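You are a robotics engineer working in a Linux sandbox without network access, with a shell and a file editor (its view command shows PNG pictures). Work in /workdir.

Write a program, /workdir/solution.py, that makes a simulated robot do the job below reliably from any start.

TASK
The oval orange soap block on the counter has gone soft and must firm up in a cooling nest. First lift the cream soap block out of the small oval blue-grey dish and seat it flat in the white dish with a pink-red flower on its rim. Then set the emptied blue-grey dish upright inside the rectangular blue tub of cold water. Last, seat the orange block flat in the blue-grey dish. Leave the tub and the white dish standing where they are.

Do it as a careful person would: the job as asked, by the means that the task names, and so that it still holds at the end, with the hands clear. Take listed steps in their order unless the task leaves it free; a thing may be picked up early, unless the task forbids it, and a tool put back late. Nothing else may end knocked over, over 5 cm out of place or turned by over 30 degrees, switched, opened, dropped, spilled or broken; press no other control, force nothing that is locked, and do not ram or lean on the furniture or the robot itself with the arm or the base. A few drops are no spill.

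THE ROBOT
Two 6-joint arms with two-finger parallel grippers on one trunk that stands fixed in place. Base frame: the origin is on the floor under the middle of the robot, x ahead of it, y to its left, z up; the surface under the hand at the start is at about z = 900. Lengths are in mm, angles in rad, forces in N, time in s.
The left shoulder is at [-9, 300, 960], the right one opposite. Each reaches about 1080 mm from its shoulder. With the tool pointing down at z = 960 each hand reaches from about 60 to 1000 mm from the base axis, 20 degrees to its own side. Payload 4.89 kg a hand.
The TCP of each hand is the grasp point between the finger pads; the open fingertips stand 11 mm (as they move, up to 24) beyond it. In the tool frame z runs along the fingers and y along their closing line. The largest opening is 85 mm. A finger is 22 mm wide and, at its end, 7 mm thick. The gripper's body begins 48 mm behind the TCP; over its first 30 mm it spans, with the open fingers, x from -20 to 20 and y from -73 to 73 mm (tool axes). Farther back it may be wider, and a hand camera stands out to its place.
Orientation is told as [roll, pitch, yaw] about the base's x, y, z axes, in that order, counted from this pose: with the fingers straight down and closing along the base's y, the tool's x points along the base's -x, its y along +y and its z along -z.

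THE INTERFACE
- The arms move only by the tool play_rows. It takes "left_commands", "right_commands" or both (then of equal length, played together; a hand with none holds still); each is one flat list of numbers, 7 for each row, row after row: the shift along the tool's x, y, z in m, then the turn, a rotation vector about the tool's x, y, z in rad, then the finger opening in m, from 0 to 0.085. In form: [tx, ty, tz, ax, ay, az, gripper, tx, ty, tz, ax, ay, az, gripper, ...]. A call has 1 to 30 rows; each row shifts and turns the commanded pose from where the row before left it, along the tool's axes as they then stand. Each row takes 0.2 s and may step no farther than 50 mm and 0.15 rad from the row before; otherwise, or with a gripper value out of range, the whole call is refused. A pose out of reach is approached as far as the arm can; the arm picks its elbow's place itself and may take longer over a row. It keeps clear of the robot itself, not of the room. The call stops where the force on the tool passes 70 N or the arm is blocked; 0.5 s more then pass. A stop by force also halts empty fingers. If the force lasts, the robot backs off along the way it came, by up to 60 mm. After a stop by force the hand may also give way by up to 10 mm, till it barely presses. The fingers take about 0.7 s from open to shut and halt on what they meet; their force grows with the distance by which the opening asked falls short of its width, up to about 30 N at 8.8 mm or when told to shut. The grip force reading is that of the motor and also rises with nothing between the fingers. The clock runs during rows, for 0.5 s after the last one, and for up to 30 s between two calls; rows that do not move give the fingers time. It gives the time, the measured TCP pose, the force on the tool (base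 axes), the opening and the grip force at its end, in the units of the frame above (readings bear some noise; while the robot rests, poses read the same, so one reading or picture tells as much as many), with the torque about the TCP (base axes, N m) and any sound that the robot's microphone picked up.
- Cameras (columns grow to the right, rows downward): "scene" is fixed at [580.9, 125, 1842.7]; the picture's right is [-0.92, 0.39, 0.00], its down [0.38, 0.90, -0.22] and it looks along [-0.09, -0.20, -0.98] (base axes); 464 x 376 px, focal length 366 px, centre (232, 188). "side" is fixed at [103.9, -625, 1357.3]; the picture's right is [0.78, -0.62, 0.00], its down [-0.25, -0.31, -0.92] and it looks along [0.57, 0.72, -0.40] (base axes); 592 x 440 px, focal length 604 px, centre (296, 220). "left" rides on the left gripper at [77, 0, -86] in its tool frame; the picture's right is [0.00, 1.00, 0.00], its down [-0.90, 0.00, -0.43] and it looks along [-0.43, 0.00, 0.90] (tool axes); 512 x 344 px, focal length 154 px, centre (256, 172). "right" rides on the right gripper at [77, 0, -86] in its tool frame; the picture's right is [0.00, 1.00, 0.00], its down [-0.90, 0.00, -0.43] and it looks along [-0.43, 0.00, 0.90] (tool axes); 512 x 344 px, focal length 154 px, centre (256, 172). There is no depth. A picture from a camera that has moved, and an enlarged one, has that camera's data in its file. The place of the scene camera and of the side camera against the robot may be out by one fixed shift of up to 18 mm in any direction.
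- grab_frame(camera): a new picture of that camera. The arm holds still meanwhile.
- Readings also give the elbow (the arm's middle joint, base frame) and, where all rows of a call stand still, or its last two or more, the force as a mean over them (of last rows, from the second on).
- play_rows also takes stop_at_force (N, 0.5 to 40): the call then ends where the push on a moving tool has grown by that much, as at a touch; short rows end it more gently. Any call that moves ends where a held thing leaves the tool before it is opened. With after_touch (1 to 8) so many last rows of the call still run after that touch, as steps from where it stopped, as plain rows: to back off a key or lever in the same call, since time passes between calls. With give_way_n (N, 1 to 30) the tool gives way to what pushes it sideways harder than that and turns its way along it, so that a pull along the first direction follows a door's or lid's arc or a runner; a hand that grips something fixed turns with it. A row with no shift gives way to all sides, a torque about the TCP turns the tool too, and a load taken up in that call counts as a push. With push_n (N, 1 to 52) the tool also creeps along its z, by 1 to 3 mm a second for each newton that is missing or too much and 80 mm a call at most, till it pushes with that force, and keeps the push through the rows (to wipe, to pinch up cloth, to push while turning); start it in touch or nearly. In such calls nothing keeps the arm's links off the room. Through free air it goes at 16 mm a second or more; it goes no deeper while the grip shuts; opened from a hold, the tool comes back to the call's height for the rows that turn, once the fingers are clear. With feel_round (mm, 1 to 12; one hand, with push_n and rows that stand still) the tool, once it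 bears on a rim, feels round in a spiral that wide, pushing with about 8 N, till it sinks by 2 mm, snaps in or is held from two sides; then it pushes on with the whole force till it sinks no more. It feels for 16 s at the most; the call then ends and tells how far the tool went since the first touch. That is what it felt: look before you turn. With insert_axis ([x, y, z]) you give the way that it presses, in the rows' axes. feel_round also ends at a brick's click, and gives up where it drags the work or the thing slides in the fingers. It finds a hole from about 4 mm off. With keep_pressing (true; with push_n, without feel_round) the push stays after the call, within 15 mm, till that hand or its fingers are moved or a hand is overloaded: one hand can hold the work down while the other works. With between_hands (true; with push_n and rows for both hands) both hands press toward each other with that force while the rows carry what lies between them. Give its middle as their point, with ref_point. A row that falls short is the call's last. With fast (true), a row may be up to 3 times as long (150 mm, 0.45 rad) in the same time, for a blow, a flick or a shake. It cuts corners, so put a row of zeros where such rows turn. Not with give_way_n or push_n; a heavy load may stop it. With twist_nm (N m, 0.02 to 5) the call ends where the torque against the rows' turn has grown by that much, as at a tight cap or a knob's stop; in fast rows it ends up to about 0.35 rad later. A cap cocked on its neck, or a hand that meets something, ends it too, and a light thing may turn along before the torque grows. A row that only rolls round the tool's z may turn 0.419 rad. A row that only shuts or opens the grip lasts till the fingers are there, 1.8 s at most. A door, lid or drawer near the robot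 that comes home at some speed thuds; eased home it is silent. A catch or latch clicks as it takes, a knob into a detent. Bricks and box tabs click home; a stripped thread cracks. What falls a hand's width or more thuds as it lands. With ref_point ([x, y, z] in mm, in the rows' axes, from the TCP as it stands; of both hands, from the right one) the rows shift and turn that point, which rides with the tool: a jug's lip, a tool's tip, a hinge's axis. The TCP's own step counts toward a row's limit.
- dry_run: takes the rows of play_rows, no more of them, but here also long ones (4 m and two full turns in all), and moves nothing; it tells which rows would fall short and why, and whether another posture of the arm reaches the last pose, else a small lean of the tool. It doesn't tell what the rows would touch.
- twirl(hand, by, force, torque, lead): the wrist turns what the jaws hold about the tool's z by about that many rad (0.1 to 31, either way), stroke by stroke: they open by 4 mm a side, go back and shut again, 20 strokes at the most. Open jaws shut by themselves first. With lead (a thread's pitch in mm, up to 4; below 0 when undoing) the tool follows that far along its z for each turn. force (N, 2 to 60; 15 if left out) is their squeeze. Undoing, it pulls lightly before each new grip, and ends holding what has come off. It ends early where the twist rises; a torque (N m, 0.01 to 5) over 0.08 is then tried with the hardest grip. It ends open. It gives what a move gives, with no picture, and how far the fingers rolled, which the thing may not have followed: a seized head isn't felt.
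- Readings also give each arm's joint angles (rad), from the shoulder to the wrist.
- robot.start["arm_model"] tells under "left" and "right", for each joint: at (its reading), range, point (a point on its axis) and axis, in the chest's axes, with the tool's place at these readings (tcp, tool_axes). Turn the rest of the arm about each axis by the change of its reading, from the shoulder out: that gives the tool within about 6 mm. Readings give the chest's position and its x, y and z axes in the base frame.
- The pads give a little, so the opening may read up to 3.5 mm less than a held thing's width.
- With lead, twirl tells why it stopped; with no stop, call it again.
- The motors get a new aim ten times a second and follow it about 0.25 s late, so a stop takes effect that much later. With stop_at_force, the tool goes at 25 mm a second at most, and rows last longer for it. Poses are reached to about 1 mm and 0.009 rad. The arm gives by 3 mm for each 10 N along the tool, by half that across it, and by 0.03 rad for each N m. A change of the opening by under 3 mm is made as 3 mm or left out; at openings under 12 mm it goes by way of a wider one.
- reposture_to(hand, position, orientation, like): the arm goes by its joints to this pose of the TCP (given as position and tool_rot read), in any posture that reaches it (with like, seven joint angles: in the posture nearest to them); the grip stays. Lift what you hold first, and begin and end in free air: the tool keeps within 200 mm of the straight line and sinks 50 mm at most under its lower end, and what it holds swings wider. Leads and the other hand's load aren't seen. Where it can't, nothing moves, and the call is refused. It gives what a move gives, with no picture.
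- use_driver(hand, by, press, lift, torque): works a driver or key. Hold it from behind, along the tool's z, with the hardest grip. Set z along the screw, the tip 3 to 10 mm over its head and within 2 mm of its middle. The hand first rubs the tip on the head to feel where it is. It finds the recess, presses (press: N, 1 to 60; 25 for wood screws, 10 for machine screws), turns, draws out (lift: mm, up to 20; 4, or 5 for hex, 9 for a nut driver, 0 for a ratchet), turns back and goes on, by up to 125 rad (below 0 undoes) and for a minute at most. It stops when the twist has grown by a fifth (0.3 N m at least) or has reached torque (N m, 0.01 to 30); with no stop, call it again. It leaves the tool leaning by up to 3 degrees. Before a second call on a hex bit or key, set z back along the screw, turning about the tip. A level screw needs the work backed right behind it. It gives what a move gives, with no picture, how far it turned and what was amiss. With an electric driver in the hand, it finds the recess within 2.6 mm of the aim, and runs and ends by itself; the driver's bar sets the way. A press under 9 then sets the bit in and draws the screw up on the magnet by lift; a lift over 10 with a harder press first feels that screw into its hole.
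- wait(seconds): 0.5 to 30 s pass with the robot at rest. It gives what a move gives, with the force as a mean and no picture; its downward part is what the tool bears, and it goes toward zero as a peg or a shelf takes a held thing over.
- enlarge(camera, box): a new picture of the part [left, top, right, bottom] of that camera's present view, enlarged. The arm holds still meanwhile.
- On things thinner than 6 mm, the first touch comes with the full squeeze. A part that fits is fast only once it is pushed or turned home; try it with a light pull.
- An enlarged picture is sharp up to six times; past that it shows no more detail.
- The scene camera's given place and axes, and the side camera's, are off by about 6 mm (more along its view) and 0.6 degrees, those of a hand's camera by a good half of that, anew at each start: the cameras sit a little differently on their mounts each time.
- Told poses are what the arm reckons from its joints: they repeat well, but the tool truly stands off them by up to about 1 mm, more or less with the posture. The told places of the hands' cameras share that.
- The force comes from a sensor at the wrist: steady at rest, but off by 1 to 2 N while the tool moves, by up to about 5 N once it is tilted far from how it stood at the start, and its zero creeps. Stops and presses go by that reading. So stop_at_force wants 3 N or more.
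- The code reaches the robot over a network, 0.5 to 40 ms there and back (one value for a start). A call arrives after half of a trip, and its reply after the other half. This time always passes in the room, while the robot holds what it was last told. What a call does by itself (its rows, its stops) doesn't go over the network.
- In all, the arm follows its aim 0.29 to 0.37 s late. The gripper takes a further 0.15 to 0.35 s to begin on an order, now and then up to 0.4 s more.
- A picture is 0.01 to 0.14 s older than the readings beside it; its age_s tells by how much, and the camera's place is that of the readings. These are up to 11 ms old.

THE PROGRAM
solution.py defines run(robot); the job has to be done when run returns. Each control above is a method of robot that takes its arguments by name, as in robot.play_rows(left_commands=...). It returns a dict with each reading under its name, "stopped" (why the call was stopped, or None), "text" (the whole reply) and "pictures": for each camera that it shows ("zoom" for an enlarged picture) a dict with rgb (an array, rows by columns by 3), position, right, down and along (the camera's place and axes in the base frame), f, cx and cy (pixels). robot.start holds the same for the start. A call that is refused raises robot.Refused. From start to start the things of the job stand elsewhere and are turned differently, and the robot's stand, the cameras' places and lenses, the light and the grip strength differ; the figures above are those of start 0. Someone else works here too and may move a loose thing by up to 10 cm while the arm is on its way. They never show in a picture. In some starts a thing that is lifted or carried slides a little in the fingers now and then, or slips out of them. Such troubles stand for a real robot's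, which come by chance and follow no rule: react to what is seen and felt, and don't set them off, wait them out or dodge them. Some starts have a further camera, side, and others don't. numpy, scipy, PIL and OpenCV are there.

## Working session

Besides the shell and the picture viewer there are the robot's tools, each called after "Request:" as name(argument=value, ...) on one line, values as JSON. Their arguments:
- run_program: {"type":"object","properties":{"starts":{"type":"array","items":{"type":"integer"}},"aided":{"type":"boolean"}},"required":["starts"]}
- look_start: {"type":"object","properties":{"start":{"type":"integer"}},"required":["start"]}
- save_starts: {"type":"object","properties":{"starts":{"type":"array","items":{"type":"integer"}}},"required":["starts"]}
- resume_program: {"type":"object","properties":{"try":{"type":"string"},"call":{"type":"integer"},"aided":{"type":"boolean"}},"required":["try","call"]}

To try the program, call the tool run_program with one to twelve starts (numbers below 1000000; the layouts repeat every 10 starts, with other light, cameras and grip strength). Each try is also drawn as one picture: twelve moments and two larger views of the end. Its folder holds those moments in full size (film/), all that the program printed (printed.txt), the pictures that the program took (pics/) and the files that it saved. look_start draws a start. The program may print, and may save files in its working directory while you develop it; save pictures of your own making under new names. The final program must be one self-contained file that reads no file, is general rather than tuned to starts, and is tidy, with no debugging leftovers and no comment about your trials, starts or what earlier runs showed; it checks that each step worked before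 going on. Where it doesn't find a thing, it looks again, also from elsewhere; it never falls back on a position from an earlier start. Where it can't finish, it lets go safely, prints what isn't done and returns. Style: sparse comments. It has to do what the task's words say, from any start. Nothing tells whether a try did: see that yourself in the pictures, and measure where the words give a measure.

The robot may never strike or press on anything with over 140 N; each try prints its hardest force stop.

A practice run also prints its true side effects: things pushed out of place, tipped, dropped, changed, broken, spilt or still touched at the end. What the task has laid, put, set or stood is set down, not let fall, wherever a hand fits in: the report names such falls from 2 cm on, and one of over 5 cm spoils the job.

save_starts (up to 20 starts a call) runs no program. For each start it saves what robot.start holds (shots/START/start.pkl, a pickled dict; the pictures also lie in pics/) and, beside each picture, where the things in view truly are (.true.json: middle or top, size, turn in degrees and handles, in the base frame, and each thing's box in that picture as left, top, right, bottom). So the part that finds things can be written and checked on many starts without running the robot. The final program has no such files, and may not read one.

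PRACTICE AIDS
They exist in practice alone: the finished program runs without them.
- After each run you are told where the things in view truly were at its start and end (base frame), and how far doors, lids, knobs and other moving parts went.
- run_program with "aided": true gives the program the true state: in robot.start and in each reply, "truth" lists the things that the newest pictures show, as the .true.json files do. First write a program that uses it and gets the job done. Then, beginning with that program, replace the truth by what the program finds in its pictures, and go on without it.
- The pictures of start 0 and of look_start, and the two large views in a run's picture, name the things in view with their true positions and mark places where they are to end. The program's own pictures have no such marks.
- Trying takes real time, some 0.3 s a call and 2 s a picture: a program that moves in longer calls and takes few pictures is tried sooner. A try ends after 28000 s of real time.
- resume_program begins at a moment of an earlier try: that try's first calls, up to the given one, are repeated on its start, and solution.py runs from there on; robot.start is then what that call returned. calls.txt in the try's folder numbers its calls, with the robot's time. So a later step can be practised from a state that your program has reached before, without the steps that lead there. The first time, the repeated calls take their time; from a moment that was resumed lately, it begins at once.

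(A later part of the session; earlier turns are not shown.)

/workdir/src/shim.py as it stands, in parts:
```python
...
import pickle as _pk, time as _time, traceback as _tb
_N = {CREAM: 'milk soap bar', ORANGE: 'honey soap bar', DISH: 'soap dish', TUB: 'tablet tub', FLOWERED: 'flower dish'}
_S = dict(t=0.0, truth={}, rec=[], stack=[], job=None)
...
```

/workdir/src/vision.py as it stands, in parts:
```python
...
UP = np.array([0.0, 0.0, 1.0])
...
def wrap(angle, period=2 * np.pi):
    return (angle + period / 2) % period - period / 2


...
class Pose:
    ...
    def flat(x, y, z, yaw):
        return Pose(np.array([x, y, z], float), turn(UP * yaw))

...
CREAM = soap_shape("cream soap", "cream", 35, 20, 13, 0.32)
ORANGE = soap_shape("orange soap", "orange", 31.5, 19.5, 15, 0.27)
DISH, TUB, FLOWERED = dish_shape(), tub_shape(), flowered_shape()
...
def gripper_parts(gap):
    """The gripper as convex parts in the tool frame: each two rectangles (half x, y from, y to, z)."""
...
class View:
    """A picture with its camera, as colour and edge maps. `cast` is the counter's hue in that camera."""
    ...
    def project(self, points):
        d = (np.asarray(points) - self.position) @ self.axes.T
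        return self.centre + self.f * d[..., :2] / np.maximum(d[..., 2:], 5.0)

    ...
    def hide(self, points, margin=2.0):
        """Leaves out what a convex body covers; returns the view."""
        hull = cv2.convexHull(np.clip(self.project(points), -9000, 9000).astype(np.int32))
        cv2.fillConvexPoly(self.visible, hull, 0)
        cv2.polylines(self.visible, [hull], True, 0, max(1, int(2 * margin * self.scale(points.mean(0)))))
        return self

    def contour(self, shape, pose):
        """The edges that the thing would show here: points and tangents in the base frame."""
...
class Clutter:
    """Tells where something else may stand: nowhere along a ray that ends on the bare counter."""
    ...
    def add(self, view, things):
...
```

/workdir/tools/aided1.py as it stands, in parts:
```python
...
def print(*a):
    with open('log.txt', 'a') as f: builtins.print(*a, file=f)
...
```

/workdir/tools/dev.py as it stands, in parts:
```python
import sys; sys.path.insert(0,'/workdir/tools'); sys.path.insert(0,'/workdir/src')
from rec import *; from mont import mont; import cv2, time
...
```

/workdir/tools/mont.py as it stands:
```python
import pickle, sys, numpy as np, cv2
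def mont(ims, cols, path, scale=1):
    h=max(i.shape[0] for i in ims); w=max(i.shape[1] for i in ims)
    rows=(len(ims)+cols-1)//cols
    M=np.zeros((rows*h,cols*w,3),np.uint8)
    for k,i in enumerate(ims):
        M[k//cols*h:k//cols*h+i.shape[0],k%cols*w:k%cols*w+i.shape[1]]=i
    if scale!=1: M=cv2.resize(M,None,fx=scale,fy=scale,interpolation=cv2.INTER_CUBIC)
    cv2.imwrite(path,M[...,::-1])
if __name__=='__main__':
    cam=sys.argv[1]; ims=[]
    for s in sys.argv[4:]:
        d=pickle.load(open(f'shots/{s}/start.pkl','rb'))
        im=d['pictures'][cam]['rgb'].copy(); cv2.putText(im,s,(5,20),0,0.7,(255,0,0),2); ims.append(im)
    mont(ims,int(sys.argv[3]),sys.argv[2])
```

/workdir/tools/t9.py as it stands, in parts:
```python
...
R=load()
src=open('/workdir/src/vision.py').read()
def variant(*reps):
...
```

```bash
cd /workdir; cat runs/007_start0/log.txt; grep -v "match" runs/007_start8/log.txt
```

```text
   3.3   #5 match (blue) -> [695.2 -213.7 900.0 y-2.7 t0.0] s0.45 e0.65 c0.69 v1.00 ERR [4.2 2.3 0. ] y0.3 tt0
   3.3   #6 match (flowered) -> [828.1 650.3 900.0 y-126.7 t0.0] s0.07 e0.16 c0.41 v1.00 ERR [197.1 426.3   0. ] y35.3 tt0
   3.3   #7 match (flowered) -> [828.1 650.3 900.0 y-126.9 t0.0] s0.07 e0.16 c0.41 v1.00 ERR [197.1 426.3   0. ] y35.1 tt0
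   3.3   #8 match (flowered) -> [828.1 650.3 900.0 y-126.8 t0.0] s0.07 e0.17 c0.41 v1.00 ERR [197.1 426.3   0. ] y35.2 tt0
   3.3  #8 spot (left flowered) -> False 
   3.3   #9 match (flowered) -> [636.3 235.1 900.0 y-161.6 t0.0] s0.48 e0.49 c0.98 v1.00 ERR [ 5.3 11.1  0. ] y0.4 tt0
   3.3   #10 match (blue-grey) -> [584.6 18.5 900.0 y-179.0 t0.0] s0.36 e0.59 c0.61 v1.00 ERR [ 4.6 -1.5  0.3] y1.0 tt0
   3.3   #11 match (cream) -> [585.9 17.1 929.0 y-1.7 t0.0] s0.61 e0.69 c0.88 v1.00 ERR [ 5.9 -2.9  0. ] y0.3 tt0
   3.3   #12 match (orange) -> [621.6 -325.5 915.0 y-175.1 t0.0] s0.71 e0.75 c0.96 v1.00 ERR [3.6 1.5 0. ] y0.9 tt0
  10.7     #13 match (flowered) -> [635.5 222.9 900.0 y-161.1 t0.0] s0.32 e0.51 c0.63 v1.00 ERR [ 4.5 -1.1  0. ] y0.9 tt0
  21.6   #16 calibrate (flowered) -> None [3.1 1.4 3.8]True
  25.1    #17 match (flowered) -> [631.7 224.4 900.0 y-160.6 t0.0] s0.35 e0.53 c0.67 v1.00 ERR [0.7 0.4 0. ] y1.4 tt0
  27.7    #19 match (blue-grey) -> [580.4 20.0 900.0 y0.1 t0.0] s0.44 e0.60 c0.74 v1.00 ERR [ 0.4 -0.   0.3] y0.1 tt0
  27.7    #20 match (cream) -> [580.8 20.2 929.0 y-2.1 t0.0] s0.65 e0.70 c0.94 v1.00 ERR [0.8 0.2 0. ] y-0.1 tt0
  27.7   #21 plan (cream flowered) -> (0.1 G0 3.1) gap 85.1 [ 585.4   18.7 1029.5][ 0. -0.  0.]
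  32.6    #22 recheck (cream) -> [580.5 20.2 929.1 y-2.2 t0.0] ERR [0.5 0.2 0.1] y-0.2 tt0 known ERR [0.8 0.2 0. ] y-0.1 tt0
  35.5    #23 recheck (cream) -> [580.4 20.2 928.7 y-1.9 t0.0] ERR [ 0.4  0.2 -0.3] y0.1 tt0 known ERR [0.8 0.2 0. ] y-0.1 tt0
  36.9   #23 pick (cream G0) -> True gap 39.5 [580.6  20.3 943.7][ 0.  0. -0.]
  38.9    #24 check_load (G0) -> True gap 39.5 [580.6 20.0 997.1 y-2.1 t0.1]ERR [0.6 0.  0.1] y-0.1 tt0
  41.7     #25 check_load (G0) -> True gap 39.5 [631.8 224.3 998.0 y19.5 t0.3]ERR [0.8 0.3 1. ] y-0.5 tt3
  41.7     #26 recheck (flowered) -> [631.7 224.2 899.8 y-160.8 t0.0] ERR [ 0.7  0.2 -0.2] y1.2 tt0 known ERR [0.7 0.4 0. ] y1.4 tt0
  44.7     #27 check_load (G0) -> True gap 39.5 [632.0 223.7 950.9 y19.6 t0.3]ERR [ 1.  -0.3  0.9] y-0.4 tt3
  44.7     #28 recheck (flowered) -> [631.6 224.4 899.7 y-160.4 t0.0] ERR [ 0.6  0.4 -0.3] y1.6 tt0 known ERR [0.7 0.4 0. ] y1.4 tt0
  48.8     STOP stopped in row 7 (left hand): the force  left [631.8, 224.1, 935.6] [0.1, -0.2, 0.9]
  48.8    #28 lower (flowered G0) -> True gap 39.5 [631.8 224.1 935.6][0.  0.  0.3]
  48.8   #28 place (flowered G0) -> True gap 39.5 [631.8 224.1 935.6][0.  0.  0.3]
  54.9     #29 match (flowered) -> [631.5 224.8 900.0 y-160.5 t0.0] s0.34 e0.51 c0.66 v1.00 ERR [0.5 0.8 0. ] y1.5 tt0
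  54.9     #30 match (cream) -> [631.6 224.7 919.0 y18.7 t0.0] s0.48 e0.56 c0.86 v1.00 ERR [0.6 0.7 0. ] y-0.3 tt0
  54.9   #30 verify (cream flowered) -> True gap 84.7 [ 631.9  224.1 1029.9][ 0. -0.  0.]
  54.9  #30 transfer (cream flowered) -> None gap 84.7 [ 631.9  224.1 1029.9][ 0. -0.  0.]
  61.0     #31 match (blue) -> [692.9 -213.8 900.0 y-2.9 t0.0] s0.65 e0.70 c0.94 v1.00 ERR [1.9 2.2 0. ] y0.1 tt0
  71.6   #34 calibrate (blue) -> None [ 0.7 -1.5  3.4]True
  75.1    #35 match (blue) -> [692.0 -215.5 900.0 y-2.9 t0.0] s0.64 e0.70 c0.92 v1.00 ERR [1.  0.5 0. ] y0.1 tt0
  77.8    #37 match (blue-grey) -> [580.2 21.0 900.0 y0.3 t0.0] s0.43 e0.52 c0.82 v1.00 ERR [0.2 1.  0.3] y0.3 tt0
  77.8   #38 plan (blue-grey blue) -> (21.2 G0 0.0) gap 85.1 [ 580.6   20.3 1029.4][-0. -0. -0.]
  84.8    #39 recheck (blue-grey) -> [580.8 21.3 899.8 y0.1 t0.0] ERR [0.8 1.3 0.1] y0.1 tt0 known ERR [0.2 1.  0.3] y0.3 tt0
  87.4    #40 recheck (blue-grey) -> [581.0 21.1 899.3 y0.1 t0.0] ERR [ 1.   1.1 -0.4] y0.1 tt0 known ERR [0.2 1.  0.3] y0.3 tt0
  89.1   #40 pick (blue-grey G0) -> True gap 5.5 [522.1  20.5 941.8][ 0.3 -0.  -1.6]
  90.6    STOP stopped in row 5 (right hand): the held  right [521.3, 20.1, 998.2] [-0.3, 0.7, 0.4]
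  90.6    #40 check_load (G0) -> False gap 0.0 [579.4 20.5 956.4 y0.3 t0.0]ERR [-0.6  0.5 56.7] y0.3 tt0
  90.6   #40 place (blue G0) -> False gap 0.0 [521.3  20.1 998.2][ 0.3 -0.  -1.6]
  97.4    #41 match (blue) -> [692.3 -215.7 900.0 y-2.9 t0.0] s0.65 e0.70 c0.92 v1.00 ERR [1.3 0.3 0. ] y0.1 tt0
 100.1    #43 match (blue-grey) -> [578.6 22.8 900.0 y-0.3 t0.0] s0.39 e0.48 c0.82 v1.00 ERR [-0.4  0.8  0.3] y-0.3 tt0
 100.1   #44 plan (blue-grey blue) -> (21.2 G0 0.0) gap 85.1 [ 579.1   20.5 1029.6][0. 0. 0.]
 107.1    #45 recheck (blue-grey) -> [579.4 22.7 899.5 y-0.4 t0.0] ERR [ 0.4  0.7 -0.2] y-0.4 tt0 known ERR [-0.4  0.8  0.3] y-0.3 tt0
 109.9    #46 recheck (blue-grey) -> [579.5 22.4 899.3 y-0.4 t0.0] ERR [ 0.5  0.4 -0.4] y-0.4 tt0 known ERR [-0.4  0.8  0.3] y-0.3 tt0
 111.6   #46 pick (blue-grey G0) -> True gap 6.1 [520.7  23.6 941.4][ 0.3  0.  -1.6]
 113.7    #47 check_load (G0) -> True gap 6.1 [578.3 22.2 981.9 y-0.3 t0.2]ERR [ 1.3 -0.8 -0.8] y-1.3 tt0
 117.2     #48 check_load (G0) -> True gap 5.5 [702.2 -216.8 982.3 y-2.9 t0.3]ERR [ 0.2 -0.8 11.6] y0.1 tt5
 117.2     #49 recheck (blue) -> [692.4 -216.1 900.1 y-2.6 t0.0] ERR [ 1.4 -0.1  0.1] y0.4 tt0 known ERR [1.3 0.3 0. ] y0.1 tt0
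 119.2     #50 check_load (G0) -> True gap 5.5 [699.8 -208.4 959.2 y6.4 t17.4]ERR [ 0.1  3.  11.9] y9.4 tt5
 119.2     #51 recheck (blue) -> [692.4 -216.4 900.1 y-2.6 t0.0] ERR [ 1.4 -0.4  0.1] y0.4 tt0 known ERR [1.3 0.3 0. ] y0.1 tt0
 121.2     #52 check_load (G0) -> True gap 5.5 [703.9 -227.3 954.1 y-8.1 t8.3]ERR [ 1.5 -2.4  4.3] y3.9 tt15
 121.2     #53 recheck (blue) -> [692.6 -215.9 900.1 y-2.9 t0.0] ERR [1.6 0.1 0.1] y0.1 tt0 known ERR [1.3 0.3 0. ] y0.1 tt0
 122.7     #54 check_load (G0) -> True gap 5.5 [703.5 -214.0 953.9 y-4.6 t9.2]ERR [ 2.1 -0.2 -1. ] y2.4 tt8
 122.7     #55 recheck (blue) -> [692.8 -215.9 900.2 y-2.6 t0.0] ERR [1.8 0.1 0.2] y0.4 tt0 known ERR [1.3 0.3 0. ] y0.1 tt0
 124.4     #56 check_load (G0) -> True gap 5.5 [701.8 -216.9 959.8 y-3.3 t0.4]ERR [ 1.7  0.2 -0.9] y1.7 tt1
 124.4     #57 recheck (blue) -> [692.6 -216.3 900.2 y-2.6 t0.0] ERR [ 1.6 -0.3  0.2] y0.4 tt0 known ERR [1.3 0.3 0. ] y0.1 tt0
 129.7     STOP stopped in row 9 (right hand): the force right [640.4, -212.6, 952.3] [-0.1, 0.5, 0.9]
 129.7    #57 lower (blue G0) -> True gap 5.5 [ 640.4 -212.6  952.3][ 0.3  0.  -1.6]
 129.7   #57 place (blue G0) -> True gap 5.5 [ 640.4 -212.6  952.3][ 0.3  0.  -1.6]
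 137.8     #58 match (blue) -> [692.3 -215.5 900.0 y-2.9 t0.0] s0.63 e0.68 c0.92 v1.00 ERR [1.3 0.5 0. ] y0.1 tt0
 137.8     #59 match (blue-grey) -> [701.0 -216.4 904.0 y-4.0 t0.0] s0.27 e0.33 c0.82 v1.00 ERR [-0.   0.6  0.3] y-0.0 tt0
 137.8   #59 verify (blue-grey blue) -> True gap 85.1 [ 692.5 -215.8 1030.3][ 0. -0.  0.]
 137.8  #59 transfer (blue-grey blue) -> None gap 85.1 [ 692.5 -215.8 1030.3][ 0. -0.  0.]
 139.3   #59 calibrate (blue) -> None [ 0.7 -1.5  3.4]True
 139.3    #60 match (blue) -> [692.1 -215.4 900.0 y-2.9 t0.0] s0.64 e0.69 c0.93 v1.00 ERR [1.1 0.6 0. ] y0.1 tt0
 139.3    #61 match (blue-grey) -> [701.1 -216.4 904.0 y-4.1 t0.0] s0.28 e0.34 c0.82 v1.00 ERR [0.1 0.6 0.3] y-0.1 tt0
 141.5    #63 match (orange) -> [619.1 -326.7 915.0 y4.1 t0.0] s0.72 e0.76 c0.95 v1.00 ERR [1.1 0.3 0. ] y0.1 tt0
 141.5   #64 plan (orange blue-grey) -> (38.0 G0 0.0) gap 85.1 [ 621.5 -325.5 1029.9][ 0. -0.  0.]
 146.8    #65 recheck (orange) -> [619.3 -326.7 914.4 y4.1 t0.0] ERR [ 1.3  0.3 -0.6] y0.1 tt0 known ERR [1.1 0.3 0. ] y0.1 tt0
 149.4    #66 recheck (orange) -> [619.2 -326.7 913.9 y3.9 t0.0] ERR [ 1.2  0.3 -1.1] y-0.1 tt0 known ERR [1.1 0.3 0. ] y0.1 tt0
 150.9   #66 pick (orange G0) -> True gap 38.4 [ 619.2 -326.6  928.8][-0.   0.   0.1]
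 153.2    #67 check_load (G0) -> True gap 38.4 [618.9 -326.8 999.6 y4.1 t0.0]ERR [0.9 0.2 0.6] y0.1 tt0
 155.5     #68 check_load (G0) -> True gap 38.4 [701.4 -215.7 999.7 y-3.9 t0.3]ERR [ 1.4  0.3 -0.3] y0.1 tt0
 155.5     #69 recheck (blue-grey) -> [701.0 -216.4 903.8 y-4.2 t0.0] ERR [0.  0.6 0.1] y-0.2 tt0 known ERR [0.1 0.6 0.3] y-0.1 tt0
 158.0     #70 check_load (G0) -> True gap 38.4 [701.0 -216.8 963.4 y-4.3 t0.3]ERR [ 1.  -0.8  0.4] y-0.3 tt0
 158.0     #71 recheck (blue-grey) -> [701.1 -216.3 903.7 y-4.0 t0.0] ERR [0.1 0.7 0. ] y0.0 tt0 known ERR [0.1 0.6 0.3] y-0.1 tt0
 162.0     STOP stopped in row 8 (right hand): the force right [701.3, -216.8, 948.8] [0.3, 0.4, 0.8]
 162.0    #71 lower (blue-grey G0) -> True gap 38.4 [ 701.3 -216.8  948.8][ 0.   0.  -0.1]
 162.0   #71 place (blue-grey G0) -> True gap 38.4 [ 701.3 -216.8  948.8][ 0.   0.  -0.1]
 167.7     #72 match (blue-grey) -> [700.8 -216.2 904.0 y-3.8 t0.0] s0.22 e0.33 c0.65 v1.00 ERR [-0.2  0.8  0.3] y0.2 tt0
 167.7     #73 match (orange) -> [700.9 -215.5 935.0 y175.7 t0.0] s0.64 e0.68 c0.94 v1.00 ERR [0.9 0.5 0. ] y-0.3 tt0
 167.7   #73 verify (orange blue-grey) -> True gap 84.7 [ 700.9 -216.5 1029.8][0. 0. 0.]
 167.7  #73 transfer (orange blue-grey) -> None gap 84.7 [ 700.9 -216.5 1029.8][0. 0. 0.]
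 169.2    #74 match (blue-grey) -> [700.8 -216.2 904.0 y-3.9 t0.0] s0.22 e0.33 c0.66 v1.00 ERR [-0.2  0.8  0.3] y0.1 tt0
 169.2    #75 match (orange) -> [701.0 -215.6 935.0 y175.6 t0.0] s0.63 e0.67 c0.95 v1.00 ERR [1.  0.4 0. ] y-0.4 tt0
 169.2  #75 verify (orange blue-grey) -> True gap 84.7 [ 700.9 -216.5 1029.8][0. 0. 0.]
 169.2    #76 match (blue) -> [691.8 -215.3 900.0 y-2.9 t0.0] s0.66 e0.70 c0.94 v1.00 ERR [0.8 0.7 0. ] y0.1 tt0
 169.2    #77 match (blue-grey) -> [700.9 -216.1 904.0 y-3.9 t0.0] s0.21 e0.33 c0.66 v1.00 ERR [-0.1  0.9  0.3] y0.1 tt0
 169.2  #77 verify (blue-grey blue) -> True gap 84.7 [ 700.9 -216.5 1029.8][0. 0. 0.]
 175.8    #78 match (flowered) -> [631.9 224.4 900.0 y-160.4 t0.0] s0.34 e0.52 c0.65 v1.00 ERR [0.9 0.4 0. ] y1.6 tt0
 175.8    #79 match (cream) -> [631.8 224.6 919.0 y18.8 t0.0] s0.51 e0.59 c0.87 v1.00 ERR [0.8 0.6 0. ] y-0.2 tt0
 175.8  #79 verify (cream flowered) -> True gap 84.7 [ 631.   224.3 1029.4][-0.  0.  0.]
 179.8  END cpu 16
  18.5   #13 calibrate (flowered) -> None [ 4.5  1.9 -4.5]True
  24.2   #18 plan (cream flowered) -> (17.3 G1 0.0) gap 85.2 [ 484.9  119.3 1029.1][0. 0. 0.]
  30.7    #19 recheck (cream) -> [480.2 120.6 929.6 y-2.0 t0.0] ERR [0.2 0.6 0.6] y-0.0 tt0 known ERR [0.9 0.1 0. ] y-0.2 tt0
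  33.4    #20 recheck (cream) -> [480.2 120.8 929.4 y-1.8 t0.0] ERR [0.2 0.8 0.4] y0.2 tt0 known ERR [0.9 0.1 0. ] y-0.2 tt0
  34.8   #20 pick (cream G1) -> True gap 69.2 [481.2 119.9 937.3][-0.   0.   1.5]
  36.6    #21 check_load (G1) -> True gap 69.2 [481.1 120.2 996.7 y-2.2 t0.3]ERR [0.1 0.2 0.7] y-0.2 tt1
  39.4     #22 check_load (G1) -> True gap 69.2 [438.9 314.4 998.3 y8.9 t0.2]ERR [-0.1  0.4  0.3] y-0.1 tt0
  39.4     #23 recheck (flowered) -> [438.2 315.6 899.1 y8.6 t0.0] ERR [ 0.2 -0.4 -0.9] y0.6 tt0 known ERR [ 1.1 -1.4  0. ] y1.0 tt0
  42.3     #24 check_load (G1) -> True gap 69.2 [439.5 313.7 951.3 y8.9 t0.3]ERR [-0.5  0.7  0.3] y-0.1 tt1
  42.3     #25 recheck (flowered) -> [437.6 315.7 898.9 y8.5 t0.0] ERR [-0.4 -0.3 -1.1] y0.5 tt0 known ERR [ 1.1 -1.4  0. ] y1.0 tt0
  46.1     STOP stopped in row 7 (left hand): the force  left [439.2, 314.6, 927.6] [-0.3, -0.2, 0.9]
  46.1    #25 lower (flowered G1) -> True gap 69.2 [439.2 314.6 927.6][-0.   0.   1.7]
  46.1   #25 place (flowered G1) -> True gap 69.2 [439.2 314.6 927.6][-0.   0.   1.7]
  53.7   #27 verify (cream flowered) -> True gap 85.2 [ 439.9  315.  1029.9][ 0. -0.  0.]
  53.7  #27 transfer (cream flowered) -> None gap 85.2 [ 439.9  315.  1029.9][ 0. -0.  0.]
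  69.2   #31 calibrate (blue) -> None [-1.3  0.9 -0.3]True
  74.6   #35 plan (blue-grey blue) -> (11.3 G0 0.0) gap 85.2 [ 480.2  120.4 1030.2][-0.  0.  0.]
  81.5    #36 recheck (blue-grey) -> None  known ERR [ 52.8 -62.3   0.3] y3.3 tt0
  81.5   #36 pick (blue-grey G0) -> None gap 20.1 [410.  119.1 984.9][ 0.3 -0.  -1.6]
  89.9   #41 plan (blue-grey blue) -> (10.2 G3 3.1) gap 84.8 [ 414.3  179.8 1030.3][ 0. -0. -0.]
  96.8    #42 recheck (blue-grey) -> [417.7 192.7 899.9 y-2.5 t0.0] ERR [ 0.7 -1.3  0.2] y0.5 tt0 known ERR [-0.  -0.9  0.3] y-0.1 tt0
  99.5    #43 recheck (blue-grey) -> [417.5 192.7 900.2 y-3.0 t0.0] ERR [ 0.5 -1.3  0.5] y0.0 tt0 known ERR [-0.  -0.9  0.3] y-0.1 tt0
 100.9   #43 pick (blue-grey G3) -> True gap 5.6 [474.7 189.8 941.6][0.3 0.  1.5]
 102.9    #44 check_load (G3) -> True gap 5.6 [416.3 192.8 982.2 y-3.1 t0.5]ERR [-0.6 -0.2 -1.5] y-0.1 tt1
 105.7     #45 check_load (G3) -> True gap 5.6 [436.5 -24.8 981.1 y-56.4 t0.2]ERR [-0.6  0.2 -1.6] y0.6 tt0
 105.7     #46 recheck (blue) -> [442.3 -32.1 899.9 y123.7 t0.0] ERR [ 1.3 -0.1 -0.1] y-0.3 tt0 known ERR [ 0.5 -0.7  0. ] y-0.5 tt0
 107.5     #47 check_load (G3) -> True gap 5.6 [436.7 -24.5 959.6 y-56.3 t0.2]ERR [-0.4  0.5 -1.1] y0.7 tt0
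 107.5     #48 recheck (blue) -> [441.9 -32.1 900.1 y123.7 t0.0] ERR [ 0.9 -0.1  0.1] y-0.3 tt0 known ERR [ 0.5 -0.7  0. ] y-0.5 tt0
 112.6     STOP stopped in row 8 (right hand): the force right [468.2, -73.0, 945.9] [0.8, -1.9, -0.4]
 112.6    #48 lower (blue G3) -> True gap 5.3 [468.2 -73.  945.9][0.3 0.  0.6]
 112.6   #48 place (blue G3) -> True gap 5.3 [468.2 -73.  945.9][0.3 0.  0.6]
 118.8   #50 verify (blue-grey blue) -> True gap 84.8 [ 441.2  -32.  1030.3][0. 0. 0.]
 118.8  #50 transfer (blue-grey blue) -> None gap 84.8 [ 441.2  -32.  1030.3][0. 0. 0.]
 118.8   #50 calibrate (blue) -> None [-1.3  0.9 -0.3]True
 122.0   #55 plan (orange blue-grey) -> (1.0 G0 3.1) gap 84.8 [ 548.  -223.9 1030.3][0. 0. 0.]
 126.6    #56 recheck (orange) -> [548.7 -221.4 914.5 y11.9 t0.0] ERR [ 0.7 -0.4 -0.5] y-0.1 tt0 known ERR [ 1.3 -0.7  0. ] y0.1 tt0
 129.4    #57 recheck (orange) -> [549.1 -221.5 914.0 y11.9 t0.0] ERR [ 1.1 -0.5 -1. ] y-0.1 tt0 known ERR [ 1.3 -0.7  0. ] y0.1 tt0
 131.4   #57 pick (orange G0) -> True gap 38.1 [ 548.8 -222.2  929.1][-0.   0.   0.2]
 133.7    #58 check_load (G0) -> True gap 38.4 [548.6 -222.6 999.5 y12.5 t0.5]ERR [1.6 0.4 2.5] y0.5 tt3
 136.6     #59 check_load (G0) -> True gap 38.4 [437.2 -24.2 998.0 y-54.5 t5.2]ERR [ 1.2 -0.2  0. ] y0.5 tt5
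 136.6     #60 recheck (blue-grey) -> [436.5 -25.3 903.7 y123.8 t0.0] ERR [ 0.5 -0.3  0. ] y-0.2 tt0 known ERR [0.8 0.5 0.3] y1.2 tt0
 139.0     #61 check_load (G0) -> True gap 38.4 [437.0 -24.3 963.2 y-54.6 t0.1]ERR [ 1.  -0.3  0.2] y0.4 tt7
 139.0     #62 recheck (blue-grey) -> [440.0 -22.9 904.1 y133.7 t0.0] ERR [4.  2.1 0.4] y9.7 tt0 known ERR [0.8 0.5 0.3] y1.2 tt0
 140.3     #63 check_load (G0) -> True gap 38.4 [440.0 -23.1 962.3 y-46.7 t0.1]ERR [ 1.  -1.1 -0.7] y0.3 tt7
 140.3     #64 recheck (blue-grey) -> [438.7 -23.8 904.5 y130.4 t0.0] ERR [2.7 1.2 0.8] y6.4 tt0 known ERR [4.  2.1 0.4] y9.7 tt0
 143.9     STOP stopped in row 7 (right hand): the force right [439.1, -21.9, 952.9] [-0.5, -0.1, 0.8]
 143.9    #64 lower (blue-grey G0) -> True gap 38.4 [439.1 -21.9 952.9][-0.  -0.1 -0.8]
 143.9   #64 place (blue-grey G0) -> True gap 38.4 [439.1 -21.9 952.9][-0.  -0.1 -0.8]
 150.1   #66 verify (orange blue-grey) -> True gap 84.8 [ 440.   -23.4 1029.3][0. 0. 0.]
 150.1  #66 transfer (orange blue-grey) -> None gap 84.8 [ 440.   -23.4 1029.3][0. 0. 0.]
 150.1  #68 verify (orange blue-grey) -> True gap 84.8 [ 440.   -23.4 1029.3][0. 0. 0.]
 150.1  #70 verify (blue-grey blue) -> True gap 84.8 [ 440.   -23.4 1029.3][0. 0. 0.]
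 156.3  #72 verify (cream flowered) -> True gap 85.2 [ 438.8  314.5 1030.4][ 0.  0. -0.]
 159.4  END cpu 14
```

```bash
cd /workdir/tools; cat > dev2.py <<'E'
import sys,types,pickle,glob,time,numpy as np,cv2
sys.path.insert(0,'/workdir/tools')
from mont import mont
M=types.ModuleType('sol'); sys.modules['sol']=M
exec(open('/workdir/src/vision.py').read()+open('/workdir/src/job.py').read(),M.__dict__)
from sol import *
SHN={s.name:s for s in (CREAM,ORANGE,DISH,TUB,FLOWERED)}
TN={CREAM: 'milk soap bar', ORANGE: 'honey soap bar', DISH: 'soap dish', TUB: 'tablet tub', FLOWERED: 'flower dish'}
def load(run):
    R=pickle.load(open(f'/workdir/runs/{run}/rec.pkl','rb'))
    for i,d in enumerate(R): d['i']=i; d['run']=run
    return R
def tool(d): return Pose(d['p'],d['R'])
def known(d): return {SHN[k]:Pose(*v) for k,v in d['known'].items()}
def held(d): return d.get('load') and (SHN[d['load'][0]],Pose(*d['load'][1:]))
def view(d,past=True):
    if 'p' not in d: return View(d['pic'],d['cast'])
    v=View(d['pic'],d['cast'],d['R']@d['corr'])
    for part in gripper_parts(d['gap']): v.hide(tool(d)@part)
    if past and d.get('load'): sh,h=held(d); v.hide(tool(d)@h@sh.body,4.0)
    return v
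def truth(d,sh):
    t=d['truth'].get(TN[sh])
    if not t: return None
    c=np.array(t.get('centre',t.get('top')),float)
    return Pose.flat(c[0],c[1],c[2]-{DISH:14.3,TUB:4,FLOWERED:6}.get(sh,0),np.radians(t['yaw']+(90 if sh in(DISH,FLOWERED) else 0)))
def fresh(d,sh): return d['truth'].get(TN[sh],{}).get('at')==d['i']+1
def err(d,sh,pose):
    t=d['truth'][TN[sh]]; c=pose@(UP*{DISH:14.3,TUB:4,FLOWERED:6}.get(sh,0))
    return np.r_[c-t.get('centre',t.get('top')),np.degrees(wrap(pose.yaw-truth(d,sh).yaw,sh.period)),np.degrees(pose.tilt)-t.get('tilt',0)]
def draw(v,items=(),mask=True,label=''):
    im=np.clip(v.rgb*min(2.5,210/np.percentile(v.rgb,95)),0,255).astype(np.uint8).copy()
    if mask:
        cs,_=cv2.findContours((v.visible<0.5).astype(np.uint8),cv2.RETR_LIST,cv2.CHAIN_APPROX_NONE); cv2.drawContours(im,cs,-1,(0,255,255),1)
    for sh,pose,col in items:
        for u in v.project(v.contour(sh,pose)[0]): cv2.circle(im,(int(u[0]),int(u[1])),0,col,-1)
    cv2.putText(im,label,(4,16),0,.55,(255,255,0),2)
    return im
E
cat > u1.py <<'E'
from dev2 import *
ims=[]
for run,ids in (('007_start0',(1,3,21,38,61+1,64)),('007_start8',(1,3,18))):
    R=load(run); K=known(R[13])
    for i in ids:
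        d=R[i]; v=view(d); c=Clutter(); c.add(v,K if i<5 else known(d))
        im=draw(v,label=f'{run} {i}',mask=False); im[c.records[0][2]>0]//=np.array([1,3,3],np.uint8); im[c.records[0][2]>0,0]=200; ims.append(im)
mont(ims,3,'/workdir/out/a.png')
ims=[]
R=load('007_start0')
for i in (47,48,50,52,54,56):
    d=R[i]; sh,h=held(d); ims.append(draw(view(d,False),[(sh,tool(d)@h,(255,0,0))],label=str(i))); print(i,d['truth']['soap dish'],d['p'])
R=load('007_start8')
for i in (60,62,64):
    d=R[i]; ims.append(draw(view(d),[(DISH,truth(d,DISH),(0,255,0))],label=str(i)))
mont(ims,3,'/workdir/out/b.png')
E
python u1.py
```

```text
47 {'name': 'soap dish', 'centre': [577.0, 23.0, 997.0], 'size': [82.0, 113.0, 29.0], 'yaw': 91.0, 'tilt': 0, 'foot_top_z': [982.0, 1012.0], 'at': 48} [ 520.5   22.9 1023.3]
48 {'name': 'soap dish', 'centre': [702.0, -216.0, 985.0], 'size': [82.0, 113.0, 29.0], 'yaw': 87.0, 'tilt': 5, 'foot_top_z': [965.0, 1004.0], 'at': 49} [ 644.2 -213.4 1023.2]
50 {'name': 'soap dish', 'centre': [702.0, -215.0, 961.0], 'size': [82.0, 113.0, 29.0], 'yaw': 87.0, 'tilt': 5, 'foot_top_z': [942.0, 981.0], 'at': 51} [ 644.6 -212.4 1000.4]
52 {'name': 'soap dish', 'centre': [703.0, -223.0, 964.0], 'size': [82.0, 113.0, 29.0], 'yaw': 78.0, 'tilt': 15, 'foot_top_z': [935.0, 992.0], 'at': 53} [ 641.9 -203.2  991.2]
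54 {'name': 'soap dish', 'centre': [700.0, -212.0, 969.0], 'size': [82.0, 113.0, 29.0], 'yaw': 83.0, 'tilt': 8, 'foot_top_z': [945.0, 993.0], 'at': 55} [ 637.5 -202.1  996.1]
56 {'name': 'soap dish', 'centre': [700.0, -217.0, 975.0], 'size': [82.0, 113.0, 29.0], 'yaw': 85.0, 'tilt': 1, 'foot_top_z': [960.0, 990.0], 'at': 57} [ 639.8 -212.5 1008.9]
```

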